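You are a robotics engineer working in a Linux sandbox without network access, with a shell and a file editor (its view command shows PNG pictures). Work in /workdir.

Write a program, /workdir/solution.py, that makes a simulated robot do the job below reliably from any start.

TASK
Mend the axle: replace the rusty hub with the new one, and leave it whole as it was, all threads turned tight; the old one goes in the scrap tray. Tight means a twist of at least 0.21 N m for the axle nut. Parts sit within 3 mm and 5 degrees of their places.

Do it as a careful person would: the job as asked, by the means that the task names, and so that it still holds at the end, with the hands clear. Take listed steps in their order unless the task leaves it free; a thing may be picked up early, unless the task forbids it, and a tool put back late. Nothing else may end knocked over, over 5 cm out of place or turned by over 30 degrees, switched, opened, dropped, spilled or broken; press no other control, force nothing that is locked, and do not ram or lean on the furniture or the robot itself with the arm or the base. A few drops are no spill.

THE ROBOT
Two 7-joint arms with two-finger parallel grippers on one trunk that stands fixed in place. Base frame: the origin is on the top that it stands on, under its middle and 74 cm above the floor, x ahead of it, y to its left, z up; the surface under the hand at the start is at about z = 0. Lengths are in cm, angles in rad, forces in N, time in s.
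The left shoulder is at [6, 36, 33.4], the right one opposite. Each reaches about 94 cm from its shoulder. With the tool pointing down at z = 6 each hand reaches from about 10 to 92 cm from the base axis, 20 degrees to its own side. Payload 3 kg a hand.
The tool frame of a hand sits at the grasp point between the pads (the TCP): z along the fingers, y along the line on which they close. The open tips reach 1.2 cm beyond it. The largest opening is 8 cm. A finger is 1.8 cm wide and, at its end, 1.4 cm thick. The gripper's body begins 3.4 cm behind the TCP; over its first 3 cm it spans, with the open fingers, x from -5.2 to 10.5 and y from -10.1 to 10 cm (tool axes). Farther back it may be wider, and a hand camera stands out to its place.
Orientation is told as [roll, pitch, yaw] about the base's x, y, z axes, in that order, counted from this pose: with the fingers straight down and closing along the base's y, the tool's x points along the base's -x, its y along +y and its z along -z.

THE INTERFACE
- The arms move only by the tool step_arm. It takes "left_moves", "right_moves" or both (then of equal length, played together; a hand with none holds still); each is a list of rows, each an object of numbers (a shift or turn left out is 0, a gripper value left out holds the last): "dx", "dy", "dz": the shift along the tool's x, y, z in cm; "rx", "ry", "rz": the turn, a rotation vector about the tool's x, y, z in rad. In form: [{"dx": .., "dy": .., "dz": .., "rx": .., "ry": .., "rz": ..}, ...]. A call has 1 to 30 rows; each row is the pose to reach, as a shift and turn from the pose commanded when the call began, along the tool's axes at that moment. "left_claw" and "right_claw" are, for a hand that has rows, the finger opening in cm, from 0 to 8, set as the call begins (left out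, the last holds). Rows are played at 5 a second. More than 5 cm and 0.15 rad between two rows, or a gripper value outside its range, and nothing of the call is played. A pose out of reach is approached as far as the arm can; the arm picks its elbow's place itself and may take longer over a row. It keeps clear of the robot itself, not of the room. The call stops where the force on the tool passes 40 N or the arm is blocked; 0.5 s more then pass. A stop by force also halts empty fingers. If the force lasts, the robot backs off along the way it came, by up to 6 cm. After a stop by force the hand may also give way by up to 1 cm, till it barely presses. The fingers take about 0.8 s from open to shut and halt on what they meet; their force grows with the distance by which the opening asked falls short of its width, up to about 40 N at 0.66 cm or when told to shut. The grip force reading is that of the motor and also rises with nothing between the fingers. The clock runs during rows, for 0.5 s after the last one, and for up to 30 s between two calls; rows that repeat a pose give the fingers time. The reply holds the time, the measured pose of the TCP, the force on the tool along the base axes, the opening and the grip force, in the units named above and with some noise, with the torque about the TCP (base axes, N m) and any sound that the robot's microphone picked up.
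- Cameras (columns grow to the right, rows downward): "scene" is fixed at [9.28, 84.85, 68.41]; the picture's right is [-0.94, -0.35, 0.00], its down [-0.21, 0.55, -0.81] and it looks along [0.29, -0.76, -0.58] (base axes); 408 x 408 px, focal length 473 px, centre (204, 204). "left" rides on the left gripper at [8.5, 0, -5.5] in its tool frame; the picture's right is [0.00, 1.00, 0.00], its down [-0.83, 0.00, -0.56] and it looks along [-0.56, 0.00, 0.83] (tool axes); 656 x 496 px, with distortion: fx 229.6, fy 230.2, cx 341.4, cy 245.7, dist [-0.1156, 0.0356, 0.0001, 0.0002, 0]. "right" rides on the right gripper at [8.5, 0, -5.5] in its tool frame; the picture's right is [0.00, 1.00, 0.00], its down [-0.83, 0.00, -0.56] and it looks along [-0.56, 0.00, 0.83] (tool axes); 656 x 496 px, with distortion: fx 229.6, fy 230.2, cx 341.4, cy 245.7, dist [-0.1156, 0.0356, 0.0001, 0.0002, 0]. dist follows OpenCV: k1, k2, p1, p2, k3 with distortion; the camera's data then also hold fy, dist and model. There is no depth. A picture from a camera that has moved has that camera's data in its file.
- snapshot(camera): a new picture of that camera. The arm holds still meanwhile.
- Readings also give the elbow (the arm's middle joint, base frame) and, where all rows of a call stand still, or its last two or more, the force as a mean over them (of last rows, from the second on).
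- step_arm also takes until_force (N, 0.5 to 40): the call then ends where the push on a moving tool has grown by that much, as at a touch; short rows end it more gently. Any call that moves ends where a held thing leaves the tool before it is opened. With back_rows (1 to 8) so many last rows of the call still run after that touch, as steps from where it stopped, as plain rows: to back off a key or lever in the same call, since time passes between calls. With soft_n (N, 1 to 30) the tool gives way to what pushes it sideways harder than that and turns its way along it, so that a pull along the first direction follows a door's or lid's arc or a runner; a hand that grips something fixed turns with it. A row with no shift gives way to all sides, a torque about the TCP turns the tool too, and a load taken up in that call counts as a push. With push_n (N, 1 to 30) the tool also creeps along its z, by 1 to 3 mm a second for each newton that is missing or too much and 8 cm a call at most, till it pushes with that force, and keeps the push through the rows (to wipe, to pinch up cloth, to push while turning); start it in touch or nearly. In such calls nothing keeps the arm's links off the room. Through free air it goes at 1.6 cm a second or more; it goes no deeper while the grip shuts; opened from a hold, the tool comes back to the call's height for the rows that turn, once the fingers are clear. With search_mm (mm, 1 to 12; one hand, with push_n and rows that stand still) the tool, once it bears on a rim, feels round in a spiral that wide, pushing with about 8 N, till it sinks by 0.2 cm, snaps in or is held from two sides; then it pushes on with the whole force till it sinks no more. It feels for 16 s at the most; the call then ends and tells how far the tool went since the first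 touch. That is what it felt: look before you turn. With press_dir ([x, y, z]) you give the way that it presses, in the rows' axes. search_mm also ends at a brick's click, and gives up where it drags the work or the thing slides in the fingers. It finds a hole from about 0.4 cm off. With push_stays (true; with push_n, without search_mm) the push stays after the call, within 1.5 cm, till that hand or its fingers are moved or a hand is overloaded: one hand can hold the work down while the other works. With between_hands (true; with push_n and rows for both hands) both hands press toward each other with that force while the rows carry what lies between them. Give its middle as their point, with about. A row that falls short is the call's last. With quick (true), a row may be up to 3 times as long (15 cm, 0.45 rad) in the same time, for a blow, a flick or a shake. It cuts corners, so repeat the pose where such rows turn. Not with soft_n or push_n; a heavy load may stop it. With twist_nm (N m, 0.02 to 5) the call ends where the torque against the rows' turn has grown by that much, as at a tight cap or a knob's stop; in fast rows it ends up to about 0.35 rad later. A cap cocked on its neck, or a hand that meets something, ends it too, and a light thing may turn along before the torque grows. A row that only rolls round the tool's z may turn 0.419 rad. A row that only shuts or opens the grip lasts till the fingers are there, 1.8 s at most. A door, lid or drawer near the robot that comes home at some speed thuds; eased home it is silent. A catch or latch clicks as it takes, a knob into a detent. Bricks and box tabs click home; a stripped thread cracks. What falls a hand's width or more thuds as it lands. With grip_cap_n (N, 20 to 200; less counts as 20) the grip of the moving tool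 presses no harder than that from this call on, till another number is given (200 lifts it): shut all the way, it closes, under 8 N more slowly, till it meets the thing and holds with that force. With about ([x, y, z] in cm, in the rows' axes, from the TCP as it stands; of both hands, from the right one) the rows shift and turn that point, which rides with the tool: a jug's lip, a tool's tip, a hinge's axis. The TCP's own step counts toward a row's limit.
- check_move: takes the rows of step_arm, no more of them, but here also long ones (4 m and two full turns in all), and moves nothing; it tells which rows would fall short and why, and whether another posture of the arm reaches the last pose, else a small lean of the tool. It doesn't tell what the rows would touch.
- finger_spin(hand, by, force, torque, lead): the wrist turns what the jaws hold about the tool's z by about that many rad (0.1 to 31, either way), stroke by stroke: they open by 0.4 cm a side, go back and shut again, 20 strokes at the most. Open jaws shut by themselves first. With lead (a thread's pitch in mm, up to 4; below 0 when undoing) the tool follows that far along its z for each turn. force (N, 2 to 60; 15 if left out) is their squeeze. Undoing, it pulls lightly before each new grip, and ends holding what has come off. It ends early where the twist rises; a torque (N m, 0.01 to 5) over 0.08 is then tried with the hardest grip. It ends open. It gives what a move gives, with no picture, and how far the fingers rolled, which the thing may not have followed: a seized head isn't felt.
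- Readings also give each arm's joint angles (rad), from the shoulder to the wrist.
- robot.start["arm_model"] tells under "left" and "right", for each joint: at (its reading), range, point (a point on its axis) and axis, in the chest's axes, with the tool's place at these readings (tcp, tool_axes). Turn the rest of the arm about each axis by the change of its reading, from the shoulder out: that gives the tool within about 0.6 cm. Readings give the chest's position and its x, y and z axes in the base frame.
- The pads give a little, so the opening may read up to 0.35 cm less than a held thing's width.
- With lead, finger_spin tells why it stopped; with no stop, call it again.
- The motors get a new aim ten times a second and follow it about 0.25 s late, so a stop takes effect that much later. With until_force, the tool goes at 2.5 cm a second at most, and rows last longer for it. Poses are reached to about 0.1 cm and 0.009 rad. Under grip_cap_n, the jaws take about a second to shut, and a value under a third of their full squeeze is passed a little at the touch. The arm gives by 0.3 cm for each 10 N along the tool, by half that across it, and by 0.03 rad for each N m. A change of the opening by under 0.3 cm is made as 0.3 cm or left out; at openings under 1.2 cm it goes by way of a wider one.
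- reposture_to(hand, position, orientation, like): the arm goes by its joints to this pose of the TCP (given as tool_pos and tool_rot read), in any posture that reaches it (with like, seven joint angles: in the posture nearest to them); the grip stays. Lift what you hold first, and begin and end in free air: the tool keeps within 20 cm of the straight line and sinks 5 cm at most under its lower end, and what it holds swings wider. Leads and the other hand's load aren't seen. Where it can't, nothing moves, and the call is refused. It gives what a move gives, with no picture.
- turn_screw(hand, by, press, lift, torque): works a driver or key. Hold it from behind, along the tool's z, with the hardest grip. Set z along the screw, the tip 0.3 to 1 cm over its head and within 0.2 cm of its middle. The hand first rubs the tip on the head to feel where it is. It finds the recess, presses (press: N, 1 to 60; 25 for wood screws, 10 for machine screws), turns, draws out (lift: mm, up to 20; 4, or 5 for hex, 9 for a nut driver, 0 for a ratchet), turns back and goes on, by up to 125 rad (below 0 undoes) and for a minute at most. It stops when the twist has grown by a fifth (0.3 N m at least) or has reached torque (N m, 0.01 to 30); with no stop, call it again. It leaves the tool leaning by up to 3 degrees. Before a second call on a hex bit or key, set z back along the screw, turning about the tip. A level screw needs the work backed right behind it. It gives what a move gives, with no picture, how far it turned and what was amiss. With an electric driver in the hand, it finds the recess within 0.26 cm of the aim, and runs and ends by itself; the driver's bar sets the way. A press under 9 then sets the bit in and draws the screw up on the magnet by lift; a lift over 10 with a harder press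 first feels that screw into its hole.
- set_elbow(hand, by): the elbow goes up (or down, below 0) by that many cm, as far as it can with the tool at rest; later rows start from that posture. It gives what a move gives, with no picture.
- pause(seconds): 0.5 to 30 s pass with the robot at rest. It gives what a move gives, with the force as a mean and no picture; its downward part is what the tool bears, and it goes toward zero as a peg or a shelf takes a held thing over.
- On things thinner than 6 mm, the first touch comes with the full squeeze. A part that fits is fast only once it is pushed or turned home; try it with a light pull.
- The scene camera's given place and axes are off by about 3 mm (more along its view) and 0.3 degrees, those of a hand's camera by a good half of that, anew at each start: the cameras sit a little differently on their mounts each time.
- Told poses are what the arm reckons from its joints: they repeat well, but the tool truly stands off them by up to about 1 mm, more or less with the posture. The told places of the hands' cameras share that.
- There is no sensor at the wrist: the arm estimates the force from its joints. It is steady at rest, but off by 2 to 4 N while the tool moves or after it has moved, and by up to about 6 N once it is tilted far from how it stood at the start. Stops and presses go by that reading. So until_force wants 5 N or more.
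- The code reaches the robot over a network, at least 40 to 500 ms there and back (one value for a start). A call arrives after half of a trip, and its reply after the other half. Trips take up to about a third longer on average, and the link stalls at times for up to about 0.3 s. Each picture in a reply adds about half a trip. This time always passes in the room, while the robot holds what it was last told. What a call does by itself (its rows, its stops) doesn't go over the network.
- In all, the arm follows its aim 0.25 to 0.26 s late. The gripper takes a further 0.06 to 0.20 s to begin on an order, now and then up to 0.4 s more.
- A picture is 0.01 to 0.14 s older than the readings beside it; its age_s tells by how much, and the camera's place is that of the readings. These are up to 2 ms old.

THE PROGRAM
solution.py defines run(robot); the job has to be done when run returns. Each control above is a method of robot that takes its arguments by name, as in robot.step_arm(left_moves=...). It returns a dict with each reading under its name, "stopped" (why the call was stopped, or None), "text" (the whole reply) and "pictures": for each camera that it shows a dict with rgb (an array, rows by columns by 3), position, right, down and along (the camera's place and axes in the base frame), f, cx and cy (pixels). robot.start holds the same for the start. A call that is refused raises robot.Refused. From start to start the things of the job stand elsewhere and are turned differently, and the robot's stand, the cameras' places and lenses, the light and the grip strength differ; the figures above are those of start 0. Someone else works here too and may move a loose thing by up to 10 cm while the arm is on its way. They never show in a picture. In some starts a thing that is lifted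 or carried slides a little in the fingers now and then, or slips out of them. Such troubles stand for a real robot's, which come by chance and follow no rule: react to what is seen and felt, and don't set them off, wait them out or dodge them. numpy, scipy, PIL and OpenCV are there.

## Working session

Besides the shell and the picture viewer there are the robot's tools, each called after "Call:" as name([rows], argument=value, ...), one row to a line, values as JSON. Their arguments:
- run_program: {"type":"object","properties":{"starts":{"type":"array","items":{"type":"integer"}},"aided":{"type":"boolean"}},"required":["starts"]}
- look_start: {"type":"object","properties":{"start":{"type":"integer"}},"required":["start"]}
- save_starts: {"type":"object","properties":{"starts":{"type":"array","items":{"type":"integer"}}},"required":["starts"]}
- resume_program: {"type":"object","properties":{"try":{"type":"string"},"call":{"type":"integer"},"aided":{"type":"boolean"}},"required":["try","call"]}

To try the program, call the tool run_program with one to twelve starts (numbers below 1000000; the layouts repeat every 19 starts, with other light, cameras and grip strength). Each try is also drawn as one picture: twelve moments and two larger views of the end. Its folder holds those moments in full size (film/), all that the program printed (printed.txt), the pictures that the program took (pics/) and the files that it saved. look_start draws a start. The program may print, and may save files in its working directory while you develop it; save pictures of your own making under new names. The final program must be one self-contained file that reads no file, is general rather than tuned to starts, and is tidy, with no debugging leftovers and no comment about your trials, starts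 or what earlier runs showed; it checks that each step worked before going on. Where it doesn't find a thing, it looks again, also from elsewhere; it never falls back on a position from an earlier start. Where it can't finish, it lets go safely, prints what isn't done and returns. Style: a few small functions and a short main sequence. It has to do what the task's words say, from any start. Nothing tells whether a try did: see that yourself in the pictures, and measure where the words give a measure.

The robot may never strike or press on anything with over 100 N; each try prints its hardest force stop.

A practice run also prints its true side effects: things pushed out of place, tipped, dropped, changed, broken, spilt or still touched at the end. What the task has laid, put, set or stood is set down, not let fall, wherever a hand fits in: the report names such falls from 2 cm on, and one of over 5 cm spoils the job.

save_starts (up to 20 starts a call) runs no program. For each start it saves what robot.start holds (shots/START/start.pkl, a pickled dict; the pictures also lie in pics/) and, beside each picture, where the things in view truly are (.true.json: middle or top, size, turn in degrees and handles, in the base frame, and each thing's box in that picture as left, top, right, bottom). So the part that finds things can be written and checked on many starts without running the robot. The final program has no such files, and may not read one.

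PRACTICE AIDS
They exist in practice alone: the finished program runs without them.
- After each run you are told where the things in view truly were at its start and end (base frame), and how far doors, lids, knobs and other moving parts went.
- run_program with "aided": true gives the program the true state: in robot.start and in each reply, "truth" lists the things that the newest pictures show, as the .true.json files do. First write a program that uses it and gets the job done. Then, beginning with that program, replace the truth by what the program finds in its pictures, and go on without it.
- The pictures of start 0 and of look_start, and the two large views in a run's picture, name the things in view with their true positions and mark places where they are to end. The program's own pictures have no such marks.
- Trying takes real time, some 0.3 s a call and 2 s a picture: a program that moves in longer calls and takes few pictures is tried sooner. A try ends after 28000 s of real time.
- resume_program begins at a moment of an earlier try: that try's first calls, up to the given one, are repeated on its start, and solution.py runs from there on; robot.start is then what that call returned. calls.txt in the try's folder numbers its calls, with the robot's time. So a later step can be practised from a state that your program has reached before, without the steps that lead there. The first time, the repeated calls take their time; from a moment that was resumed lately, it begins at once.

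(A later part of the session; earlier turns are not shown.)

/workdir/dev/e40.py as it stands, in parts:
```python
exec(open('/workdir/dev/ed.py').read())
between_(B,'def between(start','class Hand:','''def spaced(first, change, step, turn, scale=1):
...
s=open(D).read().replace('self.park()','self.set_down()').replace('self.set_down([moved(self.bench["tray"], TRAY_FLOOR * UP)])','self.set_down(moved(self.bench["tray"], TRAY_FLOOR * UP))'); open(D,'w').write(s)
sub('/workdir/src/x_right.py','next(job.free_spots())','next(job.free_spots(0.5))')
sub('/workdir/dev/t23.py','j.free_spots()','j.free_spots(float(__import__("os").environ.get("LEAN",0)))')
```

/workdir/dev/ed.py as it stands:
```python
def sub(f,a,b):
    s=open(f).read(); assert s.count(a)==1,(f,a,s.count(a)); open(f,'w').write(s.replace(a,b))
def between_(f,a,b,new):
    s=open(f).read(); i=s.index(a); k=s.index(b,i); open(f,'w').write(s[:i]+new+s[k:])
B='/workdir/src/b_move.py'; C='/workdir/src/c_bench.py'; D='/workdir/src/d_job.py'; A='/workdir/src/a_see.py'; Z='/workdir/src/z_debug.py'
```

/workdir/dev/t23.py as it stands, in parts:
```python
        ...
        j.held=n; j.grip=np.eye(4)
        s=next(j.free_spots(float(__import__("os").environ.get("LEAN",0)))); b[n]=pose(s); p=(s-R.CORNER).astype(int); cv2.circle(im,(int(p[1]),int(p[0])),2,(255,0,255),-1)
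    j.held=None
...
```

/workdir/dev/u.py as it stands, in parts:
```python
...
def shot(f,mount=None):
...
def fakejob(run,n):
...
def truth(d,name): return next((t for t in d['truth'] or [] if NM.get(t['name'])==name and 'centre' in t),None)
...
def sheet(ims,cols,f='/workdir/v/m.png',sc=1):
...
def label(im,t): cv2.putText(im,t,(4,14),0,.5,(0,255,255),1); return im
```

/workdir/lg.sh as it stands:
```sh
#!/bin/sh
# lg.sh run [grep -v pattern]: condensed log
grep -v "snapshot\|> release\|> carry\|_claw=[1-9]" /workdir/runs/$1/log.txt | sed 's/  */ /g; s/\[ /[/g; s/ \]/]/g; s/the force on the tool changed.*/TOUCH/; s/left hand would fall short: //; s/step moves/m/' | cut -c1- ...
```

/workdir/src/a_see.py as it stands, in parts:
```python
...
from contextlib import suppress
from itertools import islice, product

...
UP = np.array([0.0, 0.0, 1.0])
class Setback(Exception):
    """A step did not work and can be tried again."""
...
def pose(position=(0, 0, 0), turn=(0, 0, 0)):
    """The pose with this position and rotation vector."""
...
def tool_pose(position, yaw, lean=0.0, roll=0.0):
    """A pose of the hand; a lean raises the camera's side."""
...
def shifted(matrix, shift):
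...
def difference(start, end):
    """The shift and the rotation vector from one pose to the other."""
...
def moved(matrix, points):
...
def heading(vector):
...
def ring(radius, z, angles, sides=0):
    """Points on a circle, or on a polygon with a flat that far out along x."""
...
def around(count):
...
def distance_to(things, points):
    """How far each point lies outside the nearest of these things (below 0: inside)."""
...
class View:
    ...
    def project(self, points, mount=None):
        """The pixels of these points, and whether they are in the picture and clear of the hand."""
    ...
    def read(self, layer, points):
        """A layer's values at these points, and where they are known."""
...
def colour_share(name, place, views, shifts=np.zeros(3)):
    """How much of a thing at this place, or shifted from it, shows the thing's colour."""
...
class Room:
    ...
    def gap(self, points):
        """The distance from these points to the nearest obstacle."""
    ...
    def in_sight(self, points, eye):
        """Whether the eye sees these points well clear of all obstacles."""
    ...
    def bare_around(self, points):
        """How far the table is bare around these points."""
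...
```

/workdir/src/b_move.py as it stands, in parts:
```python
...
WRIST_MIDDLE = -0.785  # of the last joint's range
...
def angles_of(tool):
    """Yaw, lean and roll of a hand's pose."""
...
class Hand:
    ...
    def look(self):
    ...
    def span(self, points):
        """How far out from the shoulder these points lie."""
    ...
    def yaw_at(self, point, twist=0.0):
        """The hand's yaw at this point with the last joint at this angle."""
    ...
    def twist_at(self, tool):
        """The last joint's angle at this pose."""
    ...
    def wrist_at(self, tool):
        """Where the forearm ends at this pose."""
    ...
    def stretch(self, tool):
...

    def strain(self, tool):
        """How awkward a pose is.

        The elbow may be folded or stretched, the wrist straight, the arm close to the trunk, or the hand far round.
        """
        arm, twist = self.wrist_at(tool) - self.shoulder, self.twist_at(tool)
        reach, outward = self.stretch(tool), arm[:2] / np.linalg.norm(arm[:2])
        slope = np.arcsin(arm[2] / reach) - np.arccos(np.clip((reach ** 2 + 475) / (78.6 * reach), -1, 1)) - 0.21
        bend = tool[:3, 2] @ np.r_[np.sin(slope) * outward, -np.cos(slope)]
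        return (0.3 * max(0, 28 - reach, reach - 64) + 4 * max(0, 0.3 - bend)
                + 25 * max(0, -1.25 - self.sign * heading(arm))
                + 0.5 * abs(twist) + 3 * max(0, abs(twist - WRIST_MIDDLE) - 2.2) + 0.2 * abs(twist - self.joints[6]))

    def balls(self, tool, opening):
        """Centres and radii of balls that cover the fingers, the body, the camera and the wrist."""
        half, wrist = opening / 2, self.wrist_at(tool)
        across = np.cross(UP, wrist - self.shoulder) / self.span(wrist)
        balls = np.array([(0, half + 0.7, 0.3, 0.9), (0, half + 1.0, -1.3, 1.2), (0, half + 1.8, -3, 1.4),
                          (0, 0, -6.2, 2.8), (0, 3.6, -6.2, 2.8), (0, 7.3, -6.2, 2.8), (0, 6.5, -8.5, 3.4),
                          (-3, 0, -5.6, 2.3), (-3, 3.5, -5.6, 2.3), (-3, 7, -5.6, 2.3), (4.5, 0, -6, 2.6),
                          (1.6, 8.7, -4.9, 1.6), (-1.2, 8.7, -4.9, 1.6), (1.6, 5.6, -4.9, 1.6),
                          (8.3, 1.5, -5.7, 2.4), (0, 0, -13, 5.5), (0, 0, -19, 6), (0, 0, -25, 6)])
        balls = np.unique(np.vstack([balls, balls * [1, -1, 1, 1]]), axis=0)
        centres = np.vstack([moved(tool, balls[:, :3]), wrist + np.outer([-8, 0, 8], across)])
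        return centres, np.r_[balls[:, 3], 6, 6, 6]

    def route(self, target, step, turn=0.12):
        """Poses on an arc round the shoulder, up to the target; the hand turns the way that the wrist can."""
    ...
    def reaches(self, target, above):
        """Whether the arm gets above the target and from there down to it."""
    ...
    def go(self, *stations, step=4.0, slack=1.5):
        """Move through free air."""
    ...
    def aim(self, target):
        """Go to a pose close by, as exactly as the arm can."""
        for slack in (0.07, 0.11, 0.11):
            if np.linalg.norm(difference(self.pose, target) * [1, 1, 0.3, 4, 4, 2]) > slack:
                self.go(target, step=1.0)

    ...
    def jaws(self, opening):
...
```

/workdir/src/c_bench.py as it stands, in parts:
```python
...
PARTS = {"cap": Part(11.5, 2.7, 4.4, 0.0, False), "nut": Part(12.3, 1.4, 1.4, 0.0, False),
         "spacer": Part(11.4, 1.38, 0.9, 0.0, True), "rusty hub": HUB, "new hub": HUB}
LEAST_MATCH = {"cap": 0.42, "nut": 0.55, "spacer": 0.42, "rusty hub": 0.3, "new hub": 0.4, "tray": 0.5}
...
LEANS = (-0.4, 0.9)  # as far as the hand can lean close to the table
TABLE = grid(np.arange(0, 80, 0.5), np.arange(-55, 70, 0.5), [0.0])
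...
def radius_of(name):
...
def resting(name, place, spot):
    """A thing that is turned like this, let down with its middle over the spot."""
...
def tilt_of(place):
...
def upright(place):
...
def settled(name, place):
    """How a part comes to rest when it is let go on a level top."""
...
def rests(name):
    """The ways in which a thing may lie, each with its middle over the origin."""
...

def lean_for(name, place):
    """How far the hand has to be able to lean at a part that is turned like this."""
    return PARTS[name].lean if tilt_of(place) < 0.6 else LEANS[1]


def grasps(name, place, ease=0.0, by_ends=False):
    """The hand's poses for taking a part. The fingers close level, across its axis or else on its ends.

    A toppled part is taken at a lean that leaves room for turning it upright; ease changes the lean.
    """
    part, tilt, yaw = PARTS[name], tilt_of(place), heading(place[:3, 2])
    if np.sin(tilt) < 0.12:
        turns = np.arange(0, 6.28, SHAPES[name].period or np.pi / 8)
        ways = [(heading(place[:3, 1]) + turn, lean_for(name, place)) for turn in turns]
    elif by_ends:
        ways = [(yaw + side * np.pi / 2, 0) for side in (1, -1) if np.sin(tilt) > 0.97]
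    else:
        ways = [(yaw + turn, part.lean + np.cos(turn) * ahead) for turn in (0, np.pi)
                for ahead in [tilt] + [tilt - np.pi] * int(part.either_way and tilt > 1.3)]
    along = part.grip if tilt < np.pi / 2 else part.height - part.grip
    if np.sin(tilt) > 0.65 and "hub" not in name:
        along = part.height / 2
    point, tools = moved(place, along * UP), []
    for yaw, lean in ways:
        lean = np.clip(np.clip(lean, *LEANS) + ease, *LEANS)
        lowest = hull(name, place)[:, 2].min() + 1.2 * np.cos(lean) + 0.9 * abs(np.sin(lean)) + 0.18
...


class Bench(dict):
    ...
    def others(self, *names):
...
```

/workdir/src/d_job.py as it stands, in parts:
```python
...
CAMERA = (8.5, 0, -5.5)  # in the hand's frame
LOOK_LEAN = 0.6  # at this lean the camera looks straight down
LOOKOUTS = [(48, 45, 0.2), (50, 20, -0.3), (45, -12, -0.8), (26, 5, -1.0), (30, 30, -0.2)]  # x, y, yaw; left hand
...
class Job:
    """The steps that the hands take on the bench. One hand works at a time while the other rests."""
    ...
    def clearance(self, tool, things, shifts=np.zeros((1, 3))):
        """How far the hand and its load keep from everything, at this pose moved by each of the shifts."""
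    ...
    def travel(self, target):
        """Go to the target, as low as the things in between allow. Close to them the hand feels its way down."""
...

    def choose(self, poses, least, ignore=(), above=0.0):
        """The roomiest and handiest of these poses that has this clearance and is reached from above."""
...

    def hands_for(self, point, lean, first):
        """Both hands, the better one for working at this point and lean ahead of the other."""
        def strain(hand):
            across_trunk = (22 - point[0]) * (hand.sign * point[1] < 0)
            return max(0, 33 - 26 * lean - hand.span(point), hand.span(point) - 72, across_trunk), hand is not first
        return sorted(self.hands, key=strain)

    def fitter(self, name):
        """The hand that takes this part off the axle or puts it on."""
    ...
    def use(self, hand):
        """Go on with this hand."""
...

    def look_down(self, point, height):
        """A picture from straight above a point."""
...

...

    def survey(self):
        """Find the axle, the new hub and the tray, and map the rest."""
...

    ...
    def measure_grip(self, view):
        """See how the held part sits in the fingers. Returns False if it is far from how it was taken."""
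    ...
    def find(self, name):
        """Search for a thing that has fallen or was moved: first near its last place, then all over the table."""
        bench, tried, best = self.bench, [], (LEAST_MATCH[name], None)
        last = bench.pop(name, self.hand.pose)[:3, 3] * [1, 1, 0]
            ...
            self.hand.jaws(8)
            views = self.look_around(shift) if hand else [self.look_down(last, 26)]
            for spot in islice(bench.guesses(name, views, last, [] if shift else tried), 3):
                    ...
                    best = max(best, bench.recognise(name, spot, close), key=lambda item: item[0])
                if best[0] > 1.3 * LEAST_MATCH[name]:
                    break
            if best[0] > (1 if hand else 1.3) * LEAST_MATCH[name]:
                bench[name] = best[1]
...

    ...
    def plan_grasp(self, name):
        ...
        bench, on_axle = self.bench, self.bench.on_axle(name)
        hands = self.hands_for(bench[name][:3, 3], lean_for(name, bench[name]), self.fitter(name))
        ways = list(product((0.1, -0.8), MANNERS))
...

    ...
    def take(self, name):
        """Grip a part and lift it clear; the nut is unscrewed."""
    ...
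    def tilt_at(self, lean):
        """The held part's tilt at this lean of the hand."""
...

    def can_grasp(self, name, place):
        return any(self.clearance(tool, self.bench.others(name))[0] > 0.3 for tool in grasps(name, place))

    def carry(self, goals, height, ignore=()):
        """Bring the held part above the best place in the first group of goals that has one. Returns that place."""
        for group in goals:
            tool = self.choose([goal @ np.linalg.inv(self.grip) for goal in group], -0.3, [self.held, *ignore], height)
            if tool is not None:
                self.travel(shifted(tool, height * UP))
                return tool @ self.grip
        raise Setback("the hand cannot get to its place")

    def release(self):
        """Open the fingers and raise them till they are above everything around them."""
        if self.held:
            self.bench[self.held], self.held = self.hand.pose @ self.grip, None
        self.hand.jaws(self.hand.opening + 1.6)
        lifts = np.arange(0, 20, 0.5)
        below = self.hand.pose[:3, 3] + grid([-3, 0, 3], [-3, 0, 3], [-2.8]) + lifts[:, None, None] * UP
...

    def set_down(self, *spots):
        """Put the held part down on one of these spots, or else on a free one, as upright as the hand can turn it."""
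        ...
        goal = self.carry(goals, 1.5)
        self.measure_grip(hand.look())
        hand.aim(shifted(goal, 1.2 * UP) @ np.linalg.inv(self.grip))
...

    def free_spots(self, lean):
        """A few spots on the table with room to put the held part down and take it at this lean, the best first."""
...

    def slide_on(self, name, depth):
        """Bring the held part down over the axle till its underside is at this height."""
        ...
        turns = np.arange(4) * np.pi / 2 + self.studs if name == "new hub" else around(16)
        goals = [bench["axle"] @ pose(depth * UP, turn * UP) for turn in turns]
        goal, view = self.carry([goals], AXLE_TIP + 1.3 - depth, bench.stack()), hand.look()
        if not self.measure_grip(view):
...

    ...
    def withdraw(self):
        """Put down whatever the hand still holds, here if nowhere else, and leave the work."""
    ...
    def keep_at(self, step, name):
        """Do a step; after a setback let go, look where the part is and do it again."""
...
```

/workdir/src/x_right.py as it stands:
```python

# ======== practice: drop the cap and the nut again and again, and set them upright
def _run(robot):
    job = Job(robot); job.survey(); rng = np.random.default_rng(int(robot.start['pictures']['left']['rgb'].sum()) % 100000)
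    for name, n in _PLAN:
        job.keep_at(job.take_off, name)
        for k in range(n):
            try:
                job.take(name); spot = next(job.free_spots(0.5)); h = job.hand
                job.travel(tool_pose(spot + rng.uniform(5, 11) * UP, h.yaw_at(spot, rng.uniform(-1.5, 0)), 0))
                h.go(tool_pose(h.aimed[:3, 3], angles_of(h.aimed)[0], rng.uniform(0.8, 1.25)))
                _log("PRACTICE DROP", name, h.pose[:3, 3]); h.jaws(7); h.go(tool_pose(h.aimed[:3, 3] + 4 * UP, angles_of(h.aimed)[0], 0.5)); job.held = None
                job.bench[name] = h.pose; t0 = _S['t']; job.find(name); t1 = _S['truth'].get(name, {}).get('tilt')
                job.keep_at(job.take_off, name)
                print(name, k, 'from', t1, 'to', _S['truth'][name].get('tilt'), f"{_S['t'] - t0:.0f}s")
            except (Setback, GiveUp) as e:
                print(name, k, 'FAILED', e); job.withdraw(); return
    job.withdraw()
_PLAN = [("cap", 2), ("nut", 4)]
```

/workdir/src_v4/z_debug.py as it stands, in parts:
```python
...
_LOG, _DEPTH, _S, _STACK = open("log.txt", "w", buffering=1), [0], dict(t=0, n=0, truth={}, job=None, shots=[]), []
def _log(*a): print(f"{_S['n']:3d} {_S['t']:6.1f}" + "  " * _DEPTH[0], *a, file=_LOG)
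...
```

```bash
cd /workdir && cat > dev/t40.py <<'EOF'
exec(open('/workdir/dev/u.py').read())
j,d=fakejob('036_start7',377); h=j.hand; name='cap'; j.held=name; j.grip=np.linalg.inv(h.pose)@j.bench[name]; h.opening=4.58
spot=np.array([51.5,-15,0]); t=resting(name, tool_pose(spot, around(16)[6], .9) @ j.grip, spot)@np.linalg.inv(j.grip)
t=resting(name, tool_pose(spot, around(16)[9], .9) @ j.grip, spot)@np.linalg.inv(j.grip)
p,r=h.balls(t,7.4); print(t[:3,3], angles_of(t)); k=np.argmin(p[:,2]-r); print(p[k],r[k], moved(np.linalg.inv(t),p[k]))
print(h.side, (distance_to(j.bench.others(name),p)-r).min(), (j.bench.room.gap(p)-1-r).min())
EOF
python3 dev/t40.py
```

```text
[ 51.5  -15.03   3.11] [-2.55  0.9  -0.  ]
[ 42.41 -12.69   4.24] 2.3 [-3.  -7.  -5.6]
left -1.269704909904392 8.848627404195222
```

```bash
cd /workdir && cat > dev/t40.py <<'EOF'
exec(open('/workdir/dev/u.py').read())
j,d=fakejob('036_start7',377); h=j.hand; name='cap'; j.held=name; j.grip=np.linalg.inv(h.pose)@j.bench[name]; h.opening=4.58
for spot in ([44.5,-1,0],[51.5,-15,0]):
  spot=np.array(spot)
  for i in (5,7,10,11,12):
    t=resting(name, tool_pose(spot, around(16)[i], .9) @ j.grip, spot)@np.linalg.inv(j.grip)
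    p,r=h.balls(t,7.4); o=[]
    for n,pl in j.bench.others(name).items():
        g=distance_to({n:pl},p)-r; k=g.argmin()
        if g[k]<0: o.append((n,g[k].round(1),moved(np.linalg.inv(t),p[k]).round(1),r[k]))
    print(spot,i,j.clearance(t,j.bench.others(name)),(p[:,2]-r).min().round(1),(j.bench.room.gap(p)-1-r).min().round(1),o)
EOF
python3 dev/t40.py
```

```text
[44.5 -1.   0. ] 5 [-4.97] 1.9 0.1 [('rusty hub', np.float64(-5.0), array([ -5.3,   7. , -21. ]), np.float64(6.0)), ('axle', np.float64(-3.5), array([ -5.3,   7. , -21. ]), np.float64(6.0)), ('spacer', np.float64(-4.3), array([ -5.3,   7. , -21. ]), np.float64(6.0)), ('nut', np.float64(-4.1), array([ -5.3,   7. , -21. ]), np.float64(6.0))]
[44.5 -1.   0. ] 7 [-4.36] 1.9 3.4 [('tray', np.float64(-1.4), array([-3. ,  7. , -5.6]), np.float64(2.3)), ('rusty hub', np.float64(-2.2), array([ -1.3,  -8.7, -21. ]), np.float64(6.0)), ('axle', np.float64(-4.3), array([ -1.3,  -8.7, -21. ]), np.float64(6.0)), ('spacer', np.float64(-3.1), array([ -1.3,  -8.7, -21. ]), np.float64(6.0)), ('nut', np.float64(-4.4), array([ -1.3,  -8.7, -21. ]), np.float64(6.0))]
[44.5 -1.   0. ] 10 [-1.39] 1.9 8.7 [('tray', np.float64(-1.4), array([-3. ,  3.5, -5.6]), np.float64(2.3))]
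[44.5 -1.   0. ] 11 [-1.43] 1.9 6.0 [('tray', np.float64(-1.4), array([-3. , -7. , -5.6]), np.float64(2.3))]
[44.5 -1.   0. ] 12 [-1.39] 1.9 4.6 [('tray', np.float64(-1.4), array([-3. , -3.5, -5.6]), np.float64(2.3))]
[ 51.5 -15.    0. ] 5 [-1.37] 1.9 2.0 [('tray', np.float64(-1.2), array([-3. ,  3.5, -5.6]), np.float64(2.3)), ('rusty hub', np.float64(-1.4), array([ -7.8,   4. , -21. ]), np.float64(6.0))]
[ 51.5 -15.    0. ] 7 [-1.44] 1.9 6.6 [('tray', np.float64(-1.4), array([-3. , -3.5, -5.6]), np.float64(2.3))]
[ 51.5 -15.    0. ] 10 [-1.38] 1.9 7.4 [('tray', np.float64(-1.4), array([-3. , -3.5, -5.6]), np.float64(2.3))]
[ 51.5 -15.    0. ] 11 [-1.24] 1.9 5.2 [('tray', np.float64(-1.2), array([-3. , -7. , -5.6]), np.float64(2.3))]
[ 51.5 -15.    0. ] 12 [-2.33] 1.9 -2.3 [('tray', np.float64(-0.2), array([-3. , -7. , -5.6]), np.float64(2.3))]
```

```bash
cd /workdir && ./lg.sh 036_start3 150 | sed -n '/PRACTICE DROP/,$p' | head -14; ls runs/036_start3/v*.pkl | tr '\n' ' ' | sed 's/runs.036_start3.v//g; s/.pkl//g'; cat > dev/t41.py <<'EOF'
exec(open('/workdir/dev/u.py').read())
run='036_start3'; ns=[int(f[-7:-4]) for f in sorted(glob.glob(f'/workdir/runs/{run}/v*.pkl'))]; ns=[n for n in ns if n>56][:12]
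j,d=fakejob(run,ns[0]); b=j.bench; p=np.array([[10.2,-13,0]]); print(b.room.bare_around(p), b.room.gap(p))
ims=[]
for n in ns:
    d=shot(f'/workdir/runs/{run}/v{n:03d}.pkl'); v=d['view']; t=truth(d,'cap')
    print(n,d['side'],d['stack'][-2:],v.eye,t and (t['centre'],t['tilt']),v.project(p)[1],b.room.in_sight(p,v.eye), colour_share('cap',rests('cap')[0],[v],p))
    ims.append(label(v.picture['rgb'][...,::-1].copy(),str(n)))
sheet(ims[:6],3,sc=.66)
EOF
python3 dev/t41.py
```

```text
 55 86.7 PRACTICE DROP cap [19.49 -9.04 9.28]
 57 89.6 m=5 [19.46 -8.96 13.19] [0. 0.5 -2.74] F [1. 1. 0.] op 7.05 
 57 89.6 > find cap 
 59 96.2 m=24 [45.47 37.25 35.66] [-0. 0.18 -0.52] F [0. -0. -1.] op 7.99 q [0. -0.4 -0. 2.4 -0.1 1.3 -0.5] 
 60 99.4 m=13 [32.02 60. 47.91] [-0. 0. 0.7] F [0. 1. -0.] op 7.99 q [-0.4 -0.7 -0.2 2.3 -0.1 1.5 0.1] 
 60 99.4 > calibrate 
 61 105.0 stepR moves=24 [45.13 -10.19 28.37] [-0.01 0.4 0.59] F [-0. -3. -1.] op 7.99 q [0.6 0.1 0. 2.1 -0. 1.4 -0.] 
 62 107.6 stepR moves=10 [30.09 9.15 21.02] [-0. 0.55 1.08] F [1. -3. 0.] op 7.99 
 64 110.9 stepR moves=12 [30.06 9.04 20.97] [0. 0. -0.12] F [1. -2. 1.] op 7.99 
 66 116.6 stepR moves=24 [30.04 9.11 20.96] [0. -0. 2.73] F [0. -1. -0.] op 7.99 q [0.8 0.1 0.3 2.3 -0. 0.7 -1.6] 
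 67 118.0 stepR moves=4 [30.05 9.12 20.95] [0. -0. 3.08] F [1. -1. -1.] op 7.99 
 69 120.9 stepR moves=10 [30.05 9.12 21.01] [0. -0. 2.08] F [1. -2. -0.] op 7.99 
 71 123.7 stepR moves=10 [30.05 9.04 20.93] [0. -0. 1.08] F [0. -0. -0.] op 7.99 
 72 123.7 axle [30.09 9.03 -0.01] [0.1 -0.07 0.01] [0.1 0.01 -0.04 -0. -0. 0.]
004 007 010 013 016 018 020 023 025 027 031 033 039 044 048 051 063 065 068 070 072 075 079 096 099 102 105 108 115 119 122 126 130 133 136 139 142 145 148 151 155 159 162 165 168 [12.18] [12.18]
63 right ['find', 'calibrate'] [28.12  5.26 30.19] ([10.2, -13.0, 2.2], 180) [ True] [ True] [1.]
65 right ['find', 'calibrate'] [21.73 10.08 26.58] ([10.2, -13.0, 2.2], 180) [False] [ True] [0.]
68 right ['find', 'calibrate'] [38.65  8.6  26.51] ([10.2, -13.0, 2.2], 180) [ True] [ True] [1.]
70 right ['find', 'calibrate'] [34.33  1.67 26.54] ([10.2, -13.0, 2.2], 180) [ True] [ True] [0.]
72 right ['find', 'calibrate'] [26.13  1.53 26.5 ] ([10.2, -13.0, 2.2], 180) [False] [ True] [0.]
75 right ['find'] [ 18.86 -10.2   35.41] ([10.2, -13.0, 2.2], 180) [ True] [ True] [1.]
79 right ['find', 'look_round'] [21.67 -0.82 23.56] ([10.2, -13.0, 2.2], 180) [ True] [ True] [1.]
96 left ['find'] [44.21 44.31 45.28] ([10.2, -13.0, 2.2], 180) [ True] [ True] [1.]
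99 left ['find'] [46.35 21.23 45.28] ([10.2, -13.0, 2.2], 180) [ True] [ True] [1.]
102 left ['find'] [42.38 -9.1  45.32] ([10.2, -13.0, 2.2], 180) [ True] [ True] [1.]
105 left ['find'] [23.93  8.46 45.33] ([10.2, -13.0, 2.2], 180) [False] [ True] [0.]
108 left ['find'] [26.21 30.84 45.31] ([10.2, -13.0, 2.2], 180) [ True] [ True] [1.]
```

View /workdir/v/m.png

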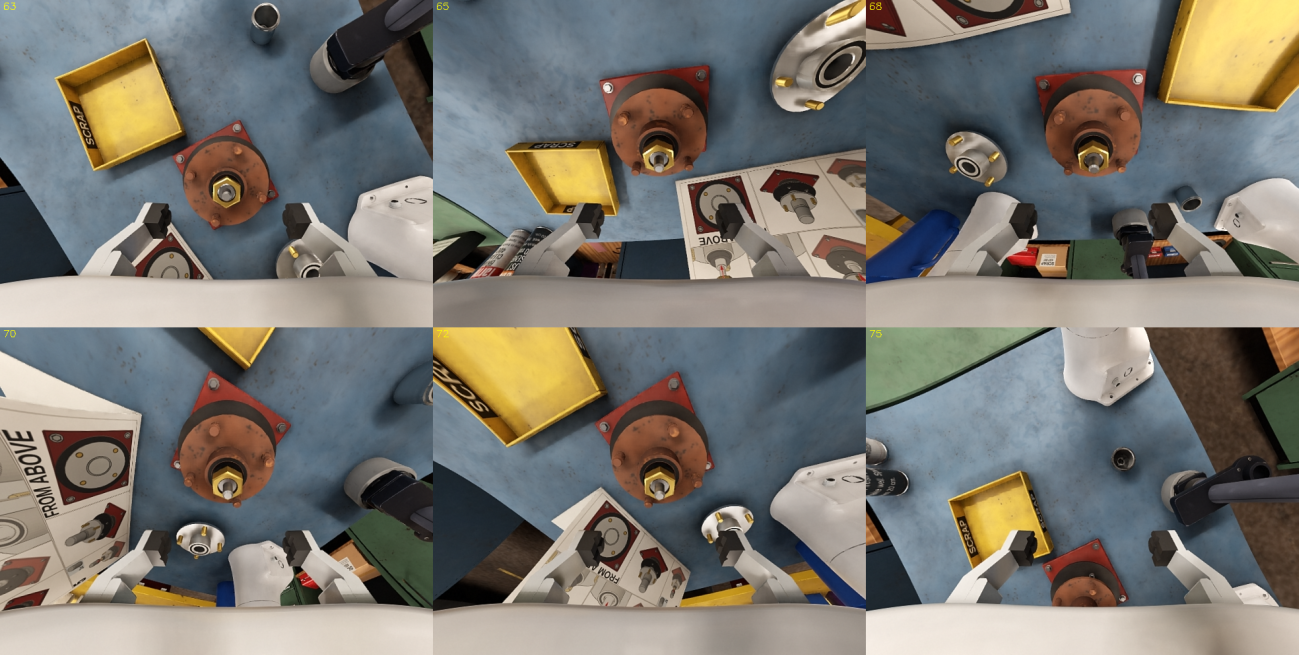

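```bash
cd /workdir && for s in 4 6 8 1; do echo "=== $s"; ./lg.sh 036_start$s 175 | grep -v "check: NO\|> \|set_ " | grep -B4 "SETBACK" | grep -v "^--"; done
```

```text
=== 4
206 331.6 m=14 force=8 [39.43 -9.71 2.48] [-0. 0.4 -0.6] F [1. 1. 1.] op 6.72 q [0.6 0.8 0.3 1.8 -0.1 1. 0.4] 
207 331.6 measure cap True m=0.32 at [39.87 -9.98 2.49] yaw -35 tilt 90 ERR [-0.13 -0.08 0.09] true tilt 90 yaw 145.0
208 333.0 m=2 [39.85 -9.95 2.59] [-0. 0.4 -0.6] F [0. 1. -0.] op 6.72 
209 334.2 m=1 _claw=0 [39.84 -9.95 2.58] [0. 0.4 -0.6] F [-0. 1. -0.] op 2.91 
209 334.2 SETBACK the fingers did not get hold of it
243 397.4 stepR moves=2 [32.03 -59.95 48.01] [-0.01 -0. -0.7] F [-0. -0. -2.] op 7.5 
249 405.6 m=24 [28.48 6.7 14.77] [0. 0. 0.61] F [2. 2. 0.] op 6.7 q [0.1 -0.2 0.9 2.8 0.4 0.5 1.3] 
250 407.3 m=5 [22.11 2.55 7.84] [0.01 -0. 0.6] F [2. 0. 0.] op 6.7 
251 407.3 measure cap False m=0.07 at [22.22 2.41 2.36] yaw 34 tilt 90 ERR [0.62 0.31 0.16] true tilt 180 yaw -122.0
251 407.3 SETBACK it is no longer there
422 939.2 repo [60. 24.01 43.04] [0. 0. -0.] F [1. -1. -1.] op 5.83 q [-0.1 -0. 0.4 1.8 0. 1.3 0.2] 
423 944.2 m=21 [31.88 59.85 47.85] [-0. -0.01 0.7] F [2. -0. 0.] op 5.83 q [-0.6 -0.7 -0.1 2.3 -0.1 1.5 0.] 
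424 945.3 stepR moves=2 [32.04 -60.06 47.94] [0. 0. -0.7] F [-0. 0. -2.] op 5.8 
438 948.9 m=2 [31.89 59.98 47.84] [-0. -0.01 0.7] F [2. -1. 1.] op 5.83 
444 948.9 SETBACK no hand can get at it
526 1087.5 stepR moves=1 _claw=0 [19.65 -5.75 1.4] [-0. 0. 0.56] F [-0. 1. -2.] op 2.96 
527 1088.6 stepR moves=2 [19.67 -5.73 2.98] [-0. 0. 0.56] F [1. 0. -3.] op 2.96 
528 1092.6 stepR moves=14 [22. -3.92 8.41] [0. -0.01 2.] F [0. 0. -2.] op 2.96 q [1.9 0.1 -0.7 2.8 0.2 0.2 -1.1] 
529 1094.7 stepR moves=8 force=8 [22.06 -3.96 6.4] [-0.01 -0. 2.] F [0. 1. -2.] op 2.96 TOUCH
529 1094.7 SETBACK the hand met something
=== 6
426 897.7 m=3 force=8 [50.25 4.79 4.57] [0. -0.3 1.2] F [0. -3. 2.] op 5.78 
427 897.7 measure nut True m=0.91 at [50.21 4.64 0.82] yaw 39 tilt 0 ERR [0.11 -0.16 0.12] true tilt 0 yaw 99.0
428 899.1 m=2 [50.19 4.67 4.69] [0. -0.3 1.21] F [1. -3. 2.] op 5.78 
429 901.2 m=8 force=8 [50.24 4.64 2.62] [0. -0.3 1.21] F [0. -3. 3.] op 5.78 TOUCH
429 901.2 SETBACK the fingers met something
=== 8
326 706.8 measure nut True m=0.83 at [38.09 53.83 1.58] yaw 34 tilt 90 ERR [-0.21 0.23 0.08] true tilt 90 yaw -146.0
326 706.8 < take_off nut False at [38.09 53.83 1.58] yaw 34 tilt 90 ERR [-0.21 0.23 0.08] true tilt 90 yaw -146.0 cpu 60
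329 713.5 m=24 [38.09 53.87 11.71] [-0. -0.4 1.83] F [0. -0. 0.] op 5.85 q [0.4 0.4 -0.6 2.3 2.8 -0.5 -1.2] 
330 714.6 m=5 [37.92 53.81 10.12] [-0.01 -0.4 2.05] F [1. 1. -0.] op 5.85 left hand out of reach, approached as far as the arm can: ro 
330 714.6 SETBACK the arm did not get there
421 848.0 m=5 [38.47 58.6 2.91] [-0.02 0.91 -1.91] F [1. -2. 1.] op 5.77 left hand out of reach, approached as far as the arm can: ro 
422 848.8 m=5 [38.46 58.59 2.89] [-0.02 0.91 -1.91] F [1. -2. 0.] op 5.77 left hand out of reach, approached as far as the arm can: ro 
423 849.5 m=5 [38.45 58.6 3.] [-0.02 0.91 -1.91] F [1. -0. 2.] op 5.77 left hand out of reach, approached as far as the arm can: ro 
424 851.1 m=1 _claw=0 [38.47 58.58 2.98] [-0.03 0.92 -1.92] F [-0. -1. 1.] op 0.0 
424 851.1 SETBACK the fingers did not get hold of it
540 1005.8 measure nut True m=0.84 at [38.14 53.74 1.62] yaw 34 tilt 90 ERR [-0.16 0.24 0.12] true tilt 90 yaw -56.0
540 1005.8 < take_off nut False at [38.14 53.74 1.62] yaw 34 tilt 90 ERR [-0.16 0.24 0.12] true tilt 90 yaw -56.0 cpu 83
543 1012.5 m=24 [38.21 53.7 11.78] [0.01 -0.4 1.81] F [1. 1. -1.] op 5.81 q [0.4 0.5 -0.7 2.3 2.9 -0.5 -1.3] 
544 1013.6 m=6 [38.05 53.76 10.2] [-0.01 -0.4 2.05] F [0. -1. -0.] op 5.81 left hand out of reach, approached as far as the arm can: ro 
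544 1013.6 SETBACK the arm did not get there
=== 1
206 447.8 fing by=-25 [29.97 8.98 14.29] [-0.01 0.01 1.05] F [1. 1. -1.] op 4.58 q [0.3 -0.2 0.6 2.8 0.3 0.5 1.7] fingers rolled: -12.566 
207 507.6 fing by=-25 [29.97 9.13 15.03] [-0.01 0. 1.58] F [1. 2. -1.] op 2.97 q [-0.1 -0.3 1.1 2.8 0.6 0.6 2.] fingers rolled: -13.09 it has come off its thread and is still 
208 509.9 m=8 [29.97 9.07 16.07] [-0.01 0. 1.58] F [1. 0. -1.] op 2.95 
209 511.2 m=2 [29.96 9.12 17.94] [-0.01 0. 1.58] F [1. -0. 1.] op 0.0 the held thing left the tool; the commanded pose is now the 
209 511.2 SETBACK it slipped out of the fingers
443 932.1 stepR moves=2 [42.86 -14. 1.91] [-0. 0.9 -0.58] F [0. -0. -0.] op 5.81 
444 933.4 stepR moves=1 _claw=0 [42.85 -14. 1.9] [-0. 0.9 -0.58] F [0. -0. 0.] op 3.39 
445 934.5 stepR moves=2 [42.87 -13.98 3.38] [-0. 0.9 -0.58] F [1. -0. -0.] op 3.39 
447 940.8 stepR moves=24 [49.31 -3.05 2.89] [-0. 0. 1.59] F [1. 2. -1.] op 0.0 q [-0. 0.7 0.6 2.2 -0.8 0.5 -0.4] the held thing left the tool; the commanded pose is now the 
447 940.8 SETBACK it slipped out of the fingers
561 1135.8 measure nut True m=0.71 at [46.01 -4.14 0.63] yaw 159 tilt 0 ERR [0.11 0.06 -0.07] true tilt 0 yaw 100.0
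562 1137.3 m=2 [46.02 -4.16 4.49] [0. 0. 0.16] F [-1. -0. 0.] op 5.81 
563 1139.5 m=8 force=8 [46.01 -4.11 1.4] [0. 0. 0.16] F [0. 1. 1.] op 5.81 
564 1139.5 measure nut False m=0.00 at [46.01 -4.14 0.63] yaw 159 tilt 0 ERR [0.11 0.06 -0.07] true tilt 0 yaw 100.0
564 1139.5 SETBACK it is no longer there
```

```bash
cd /workdir && cat > dev/e41.py <<'EOF'
exec(open('/workdir/dev/ed.py').read())
sub(A,'from itertools import islice, product','from itertools import islice, product, repeat')
# strain: trunk and the other arm
between_(B,'    def strain(self','    def balls(self','''    def strain(self, tool):
        """How awkward a pose is.

        The elbow may be folded or stretched, the wrist straight, the hand far round, or the arm close to the robot.
        """
        arm, twist = self.wrist_at(tool) - self.shoulder, self.twist_at(tool)
        reach, outward = self.stretch(tool), arm[:2] / np.linalg.norm(arm[:2])
        slope = np.arcsin(arm[2] / reach) - np.arccos(np.clip((reach ** 2 + 475) / (78.6 * reach), -1, 1)) - 0.21
        bend = tool[:3, 2] @ np.r_[np.sin(slope) * outward, -np.cos(slope)]
        line = np.linspace(self.shoulder, moved(tool, (0, 0, -21)))[:, :2]
        to_trunk, to_other_arm = (np.linalg.norm(line - (x, y), axis=1).min() for x, y in ((0, 0), (6, -36 * self.sign)))
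        return (0.3 * max(0, 28 - reach, reach - 64) + 6 * max(0, 0.3 - bend) + max(0, 18 - to_trunk, 25 - to_other_arm)
                + 0.5 * abs(twist) + 3 * max(0, abs(twist - WRIST_MIDDLE) - 2.2) + 0.2 * abs(twist - self.joints[6]))

''')
sub(B,'self.go(target, step=1.0)','self.go(target, step=1.0, slack=0.7)')
# grasps
sub(C,'''        ways = [(heading(place[:3, 1]) + turn, lean_for(name, place)) for turn in turns]
''','''        ways = product(heading(place[:3, 1]) + turns, [part.lean] if tilt < 1 else LEANS)
''')
sub(C,'''def lean_for(name, place):
    """How far the hand has to be able to lean at a part that is turned like this."""
    return PARTS[name].lean if tilt_of(place) < 0.6 else LEANS[1]
''','''def lean_for(name, tilt):
    """How far the hand may have to lean to take a part that was let go at this tilt."""
    return PARTS[name].lean if tilt < 0.6 else LEANS[1]
''')
sub(C,'if np.sin(tilt) > 0.97]','if np.sin(tilt) > 0.97 and name != "cap"]')
sub(D,'lean_for(name, bench[name])','lean_for(name, tilt_of(bench[name]))')
between_(D,'    def choose(self','    def hands_for(self','''    def choose(self, poses, least, ignore=(), above=0.0, merits=repeat(0)):
        """The roomiest and handiest of these poses that has this clearance and is reached from above."""
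        rated = []
        for tool, merit in zip(poses, merits):
            gap = self.clearance(tool, self.bench.others(*ignore))[0]
            misses = sum(np.linalg.norm(difference(tool, miss) * [1, 1, 1, 4, 4, 4]) < 2 for miss in self.misses)
            if gap > least and misses < 2:
                rated.append((merit + min(gap, 2.5) + 4 * min(gap, 0) - self.hand.strain(tool) - 2 * misses, tool))
        rated.sort(key=lambda item: -item[0])
        return next((tool for _, tool in rated[:12] if self.hand.reaches(tool, above)), None)

''')
sub(D,'''            across_trunk = (22 - point[0]) * (hand.sign * point[1] < 0)
''','''            across_trunk = (22 + 0.3 * abs(point[1]) - point[0]) * (hand.sign * point[1] < 0)
''')
between_(D,'    def look_down(self','    def survey(self','''    def look_from(self, poses):
        """A list with a picture from the best of these poses; it is empty if the hand doesn't get there."""
        tool = self.choose(poses, 1.0)
        with suppress(Setback):
            if tool is not None:
                self.travel(tool)
                return [self.hand.look()]
        return []

    def look_down(self, point, height):
        """A picture from straight above a point, in a list."""
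        for hand, lift in product(self.hands_for(point, LOOK_LEAN, self.hand), (height, height + 8, height + 16)):
            self.use(hand)
            views = self.look_from([tool_pose(point + [2.5 * np.cos(yaw), 2.5 * np.sin(yaw), lift], yaw, LOOK_LEAN)
                                    for yaw in hand.yaw_at(point, np.arange(-2.4, 1.7, 0.4))])
            if views:
                return views
        return []

    def look_round(self, point, radius):
        """Slanting pictures of something this big from three sides."""
        self.use(self.hands_for(point, 0.2, self.hand)[0])
        views = []
        for twist in (1.2, -0.7, -2.6)[::1 if self.hand.joints[6] > WRIST_MIDDLE else -1]:
            for back, size in ((4, 1), (0, 1), (8, 1.7), (0, 1.7), (-4, 1.7), (2, 2.6)):
                tools = [tool_pose(point + moved(pose(turn=yaw * UP), (-back, 0, (7 + radius) * size)), yaw)
                         for yaw in self.hand.yaw_at(point, twist + np.array([-0.5, 0, 0.5]))]
                view = self.look_from(tool for tool in tools if self.hand.stretch(tool) > 22
                                      and self.bench.room.in_sight(point, moved(tool, CAMERA)))
                views += view
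                if view:
                    break
        for offset in ring(7, 0, around(3)) if len(views) < 2 else ():
            views += self.look_down(point + offset, 7 + radius)
        return views

    def look_around(self, shift):
        """Pictures of the table from high above."""
        hand, views = self.hand, []
        for x, y, yaw in LOOKOUTS:
            tool = tool_pose((x + shift, y * hand.sign, 36), yaw * hand.sign, LOOK_LEAN)
            if self.bench.room:
                views += self.look_from([tool]) or self.look_from([shifted(tool, 8 * UP)])
            elif hand.reaches(tool, 0):
                hand.go(*hand.route(tool, 4.0))
                views.append(hand.look())
        return views

''')
sub(D,'[self.look_down(last, 26)]','self.look_down(last, 26)')
sub(D,'if best[0] > 1.3 * LEAST_MATCH[name]:','if best[0] > sure:')
sub(D,'if best[0] > (1 if hand else 1.3) * LEAST_MATCH[name]:','if best[0] > (LEAST_MATCH[name] if hand else sure):')
sub(D,'bench, tried, best = self.bench, [], (LEAST_MATCH[name], None)','bench, tried, best, sure = self.bench, [], (LEAST_MATCH[name], None), LEAST_MATCH[name] + 0.12')
between_(D,'    def can_grasp(self','    def release(self','''    def can_grasp(self, name, place):
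        return any(min(hand.strain(tool) for hand in self.hands) < 3
                   and self.clearance(tool, self.bench.others(name))[0] > 0.3 for tool in grasps(name, place))

    def carry(self, groups, height, ignore=()):
        """Bring the held part above the best place in the first group that has one. Returns that place.

        A group holds places with their merits.
        """
        for group in groups:
            places, merits = zip(*group)
            tool = self.choose(places @ np.linalg.inv(self.grip), -0.3, [self.held, *ignore], height, merits)
            if tool is not None:
                self.travel(shifted(tool, height * UP))
                return tool @ self.grip
        raise Setback("the hand cannot get to its place")

''')
between_(D,'    def set_down(self','        self.measure_grip(hand.look())','''    def set_down(self, spot=None):
        """Put the held part down on this spot, or else on a free one, as upright as the hand can turn it."""
        name, hand, toppled = self.held, self.hand, not upright(self.bench[self.held])
        righted = min(np.linspace(*LEANS, 131), key=lambda lean: self.tilt_at(lean) + 0.1 * abs(lean))
        goal = self.carry((self.places(lean, spot) for lean in np.linspace(righted, angles_of(hand.pose)[1], 3)), 1.5)
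''')
between_(D,'    def free_spots(self','    def slide_on(self','''    def places(self, lean, spot):
        """The ways to put the held part down at this lean of the hand, on this spot or a free one, with merits."""
        name, tilt = self.held, self.tilt_at(lean)
        spots = self.free_spots(max(lean, lean_for(name, tilt))) if spot is None else [(spot, 0)]
        for (spot, merit), yaw in product(spots, around(16)):
            place = resting(name, tool_pose(spot, yaw, lean) @ self.grip, spot)
            yield place, merit + 6 * (tilt > 0.6 and self.can_grasp(name, settled(name, place)))

    def free_spots(self, lean):
        """The best spots on the table for handling the held part at this lean, with their merits."""
        name, bench, axle = self.held, self.bench, self.bench["axle"][:3, 3]
        spots = TABLE[::7][bench.room.bare_around(TABLE[::7]) > radius_of(name) + 3]
        spots = spots[distance_to(bench.others(name), spots) > radius_of(name) + 3]
        gaps = [self.clearance(tool_pose(axle + PARTS[name].grip * UP, yaw, lean), bench.others(name), spots - axle)
                for yaw in around(8)]
        merit = np.minimum(np.sort(gaps, 0)[-5:], 2.5).sum(0) + 0.5 * np.minimum(bench.room.bare_around(spots), 12)
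        merit += 0.5 * np.minimum(bench.room.gap(spots + 24 * UP), 18) - 0.12 * np.linalg.norm(spots - axle, axis=1)
        merit += np.minimum(spots[:, 0] - 24 - 8 * lean, 0)
        for hand in (self.hand, self.fitter(name)):
            merit += np.minimum(hand.span(spots), 38) - np.maximum(hand.span(spots), 68 - 10 * lean)
        for _ in range(10):
            best = merit.argmax()
            yield spots[best], merit[best]
            merit[np.linalg.norm(spots - spots[best], axis=1) < 5] = -np.inf

''')
sub(D,'''        goals = [bench["axle"] @ pose(depth * UP, turn * UP) for turn in turns]
''','''        goals = [(bench["axle"] @ pose(depth * UP, turn * UP), 0) for turn in turns]
''')
open('/workdir/src/x_right.py','w').write('''

# ======== practice: drop the cap and the nut again and again, and set them upright
def _run(robot):
    job = Job(robot); job.survey(); rng = np.random.default_rng(int(robot.start['pictures']['left']['rgb'].sum()) % 100000)
    def drop(name):
        job.take(name); spot = next(job.free_spots(0.5))[0]; h = job.hand
        job.travel(tool_pose(spot + rng.uniform(5, 11) * UP, h.yaw_at(spot, rng.uniform(-1.5, 0)), 0))
        h.go(tool_pose(h.aimed[:3, 3], angles_of(h.aimed)[0], rng.uniform(0.8, 1.25)))
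        _log("PRACTICE DROP", name, h.pose[:3, 3]); h.jaws(7); h.go(tool_pose(h.aimed[:3, 3] + 4 * UP, angles_of(h.aimed)[0], 0.5)); job.held = None
        job.bench[name] = h.pose; return True
    def seek(name): job.find(name); return True
    for name, n in _PLAN:
        job.keep_at(job.take_off, name)
        for k in range(n):
            try:
                job.keep_at(drop, name); t0 = _S['t']; job.keep_at(seek, name); t1 = _S['truth'].get(name, {}).get('tilt')
                job.keep_at(job.take_off, name)
                print(name, k, 'from', t1, 'to', _S['truth'][name].get('tilt'), f"{_S['t'] - t0:.0f}s")
            except (Setback, GiveUp) as e:
                print(name, k, 'FAILED', e); job.withdraw(); return
    job.withdraw()
_PLAN = [("cap", 2), ("nut", 3)]
''')
s=open('/workdir/dev/t23.py').read().replace('s=next(j.free_spots(float(__import__("os").environ.get("LEAN",0))));','s=next(j.free_spots(float(__import__("os").environ.get("LEAN",0))))[0];'); open('/workdir/dev/t23.py','w').write(s)
EOF
python3 dev/e41.py && ./mk.sh src/z_debug.py src/x_right.py && cat > dev/t40.py <<'EOF'
exec(open('/workdir/dev/u.py').read())
j,d=fakejob('036_start7',377); h=j.hand; name='cap'; j.held=name; j.grip=np.linalg.inv(h.pose)@j.bench[name]; h.opening=4.58
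h.reaches=lambda *a: True; j.travel=lambda t: print('->',t[:3,3],angles_of(t),j.clearance(shifted(t,-1.5*UP),j.bench.others(name)),h.strain(t))
for lean in (0.9,0.4,-0.1,-.4):
    t=time.time(); g=j.carry([j.places(lean,None)],1.5); print(lean,j.tilt_at(lean),time.time()-t)
EOF
python3 dev/t40.py; python3 dev/t23.py 035_start0 035_start1 035_start2 035_start3 035_start4 035_start5 035_start6 035_start7 035_start8 035_start9 035_start10 035_start11 >/dev/null
```

```text
1366 solution.py
-> [47.02  3.98  4.61] [-1.77  0.9   0.  ] [1.76] 0.6044533622815234
0.9 0.5708002679084512 0.8009049892425537
-> [48.03 -1.    4.64] [-1.77  0.4   0.  ] [2.01] 0.5867421578254801
0.4 1.0707993351586464 1.9797134399414062
-> [48.01 -1.04  3.89] [ 2.55 -0.1   0.  ] [1.04] 1.9015935414112606
-0.1 1.570798831189049 1.193556785583496
-> [48.02 -1.04  4.3 ] [ 2.55 -0.4   0.  ] [0.58] 1.901691381191741
-0.4 1.8707985458225775 1.2068345546722412
```

View /workdir/v/m.png

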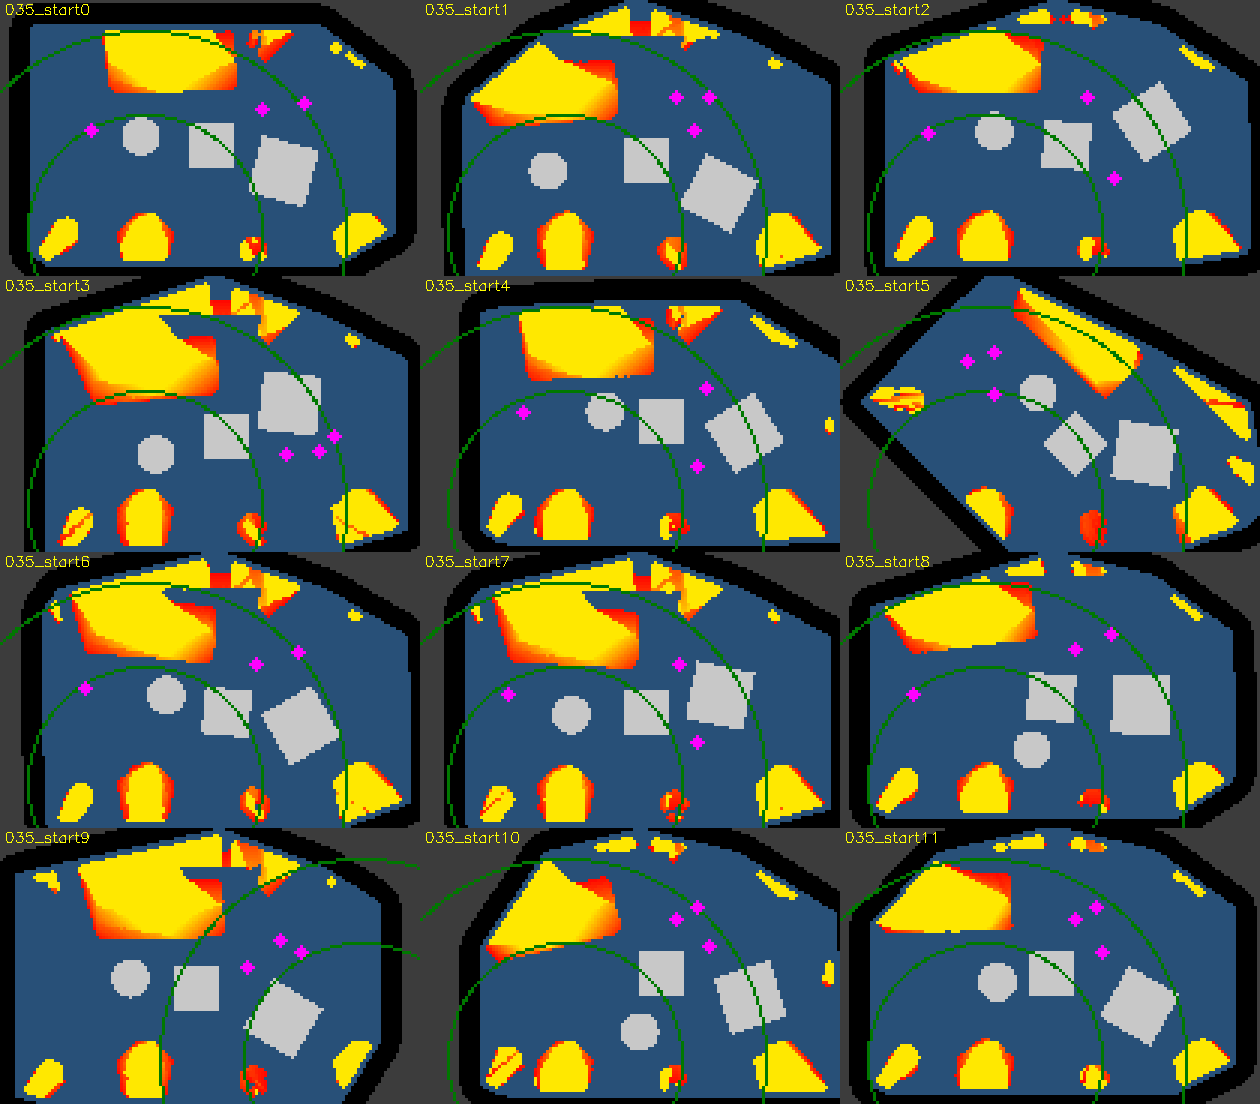

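```bash
cd /workdir && rm -rf src_v5 && cp -r src src_v5 && ./mk.sh src/z_debug.py src/y_drops.py
```

```text
1362 solution.py
```

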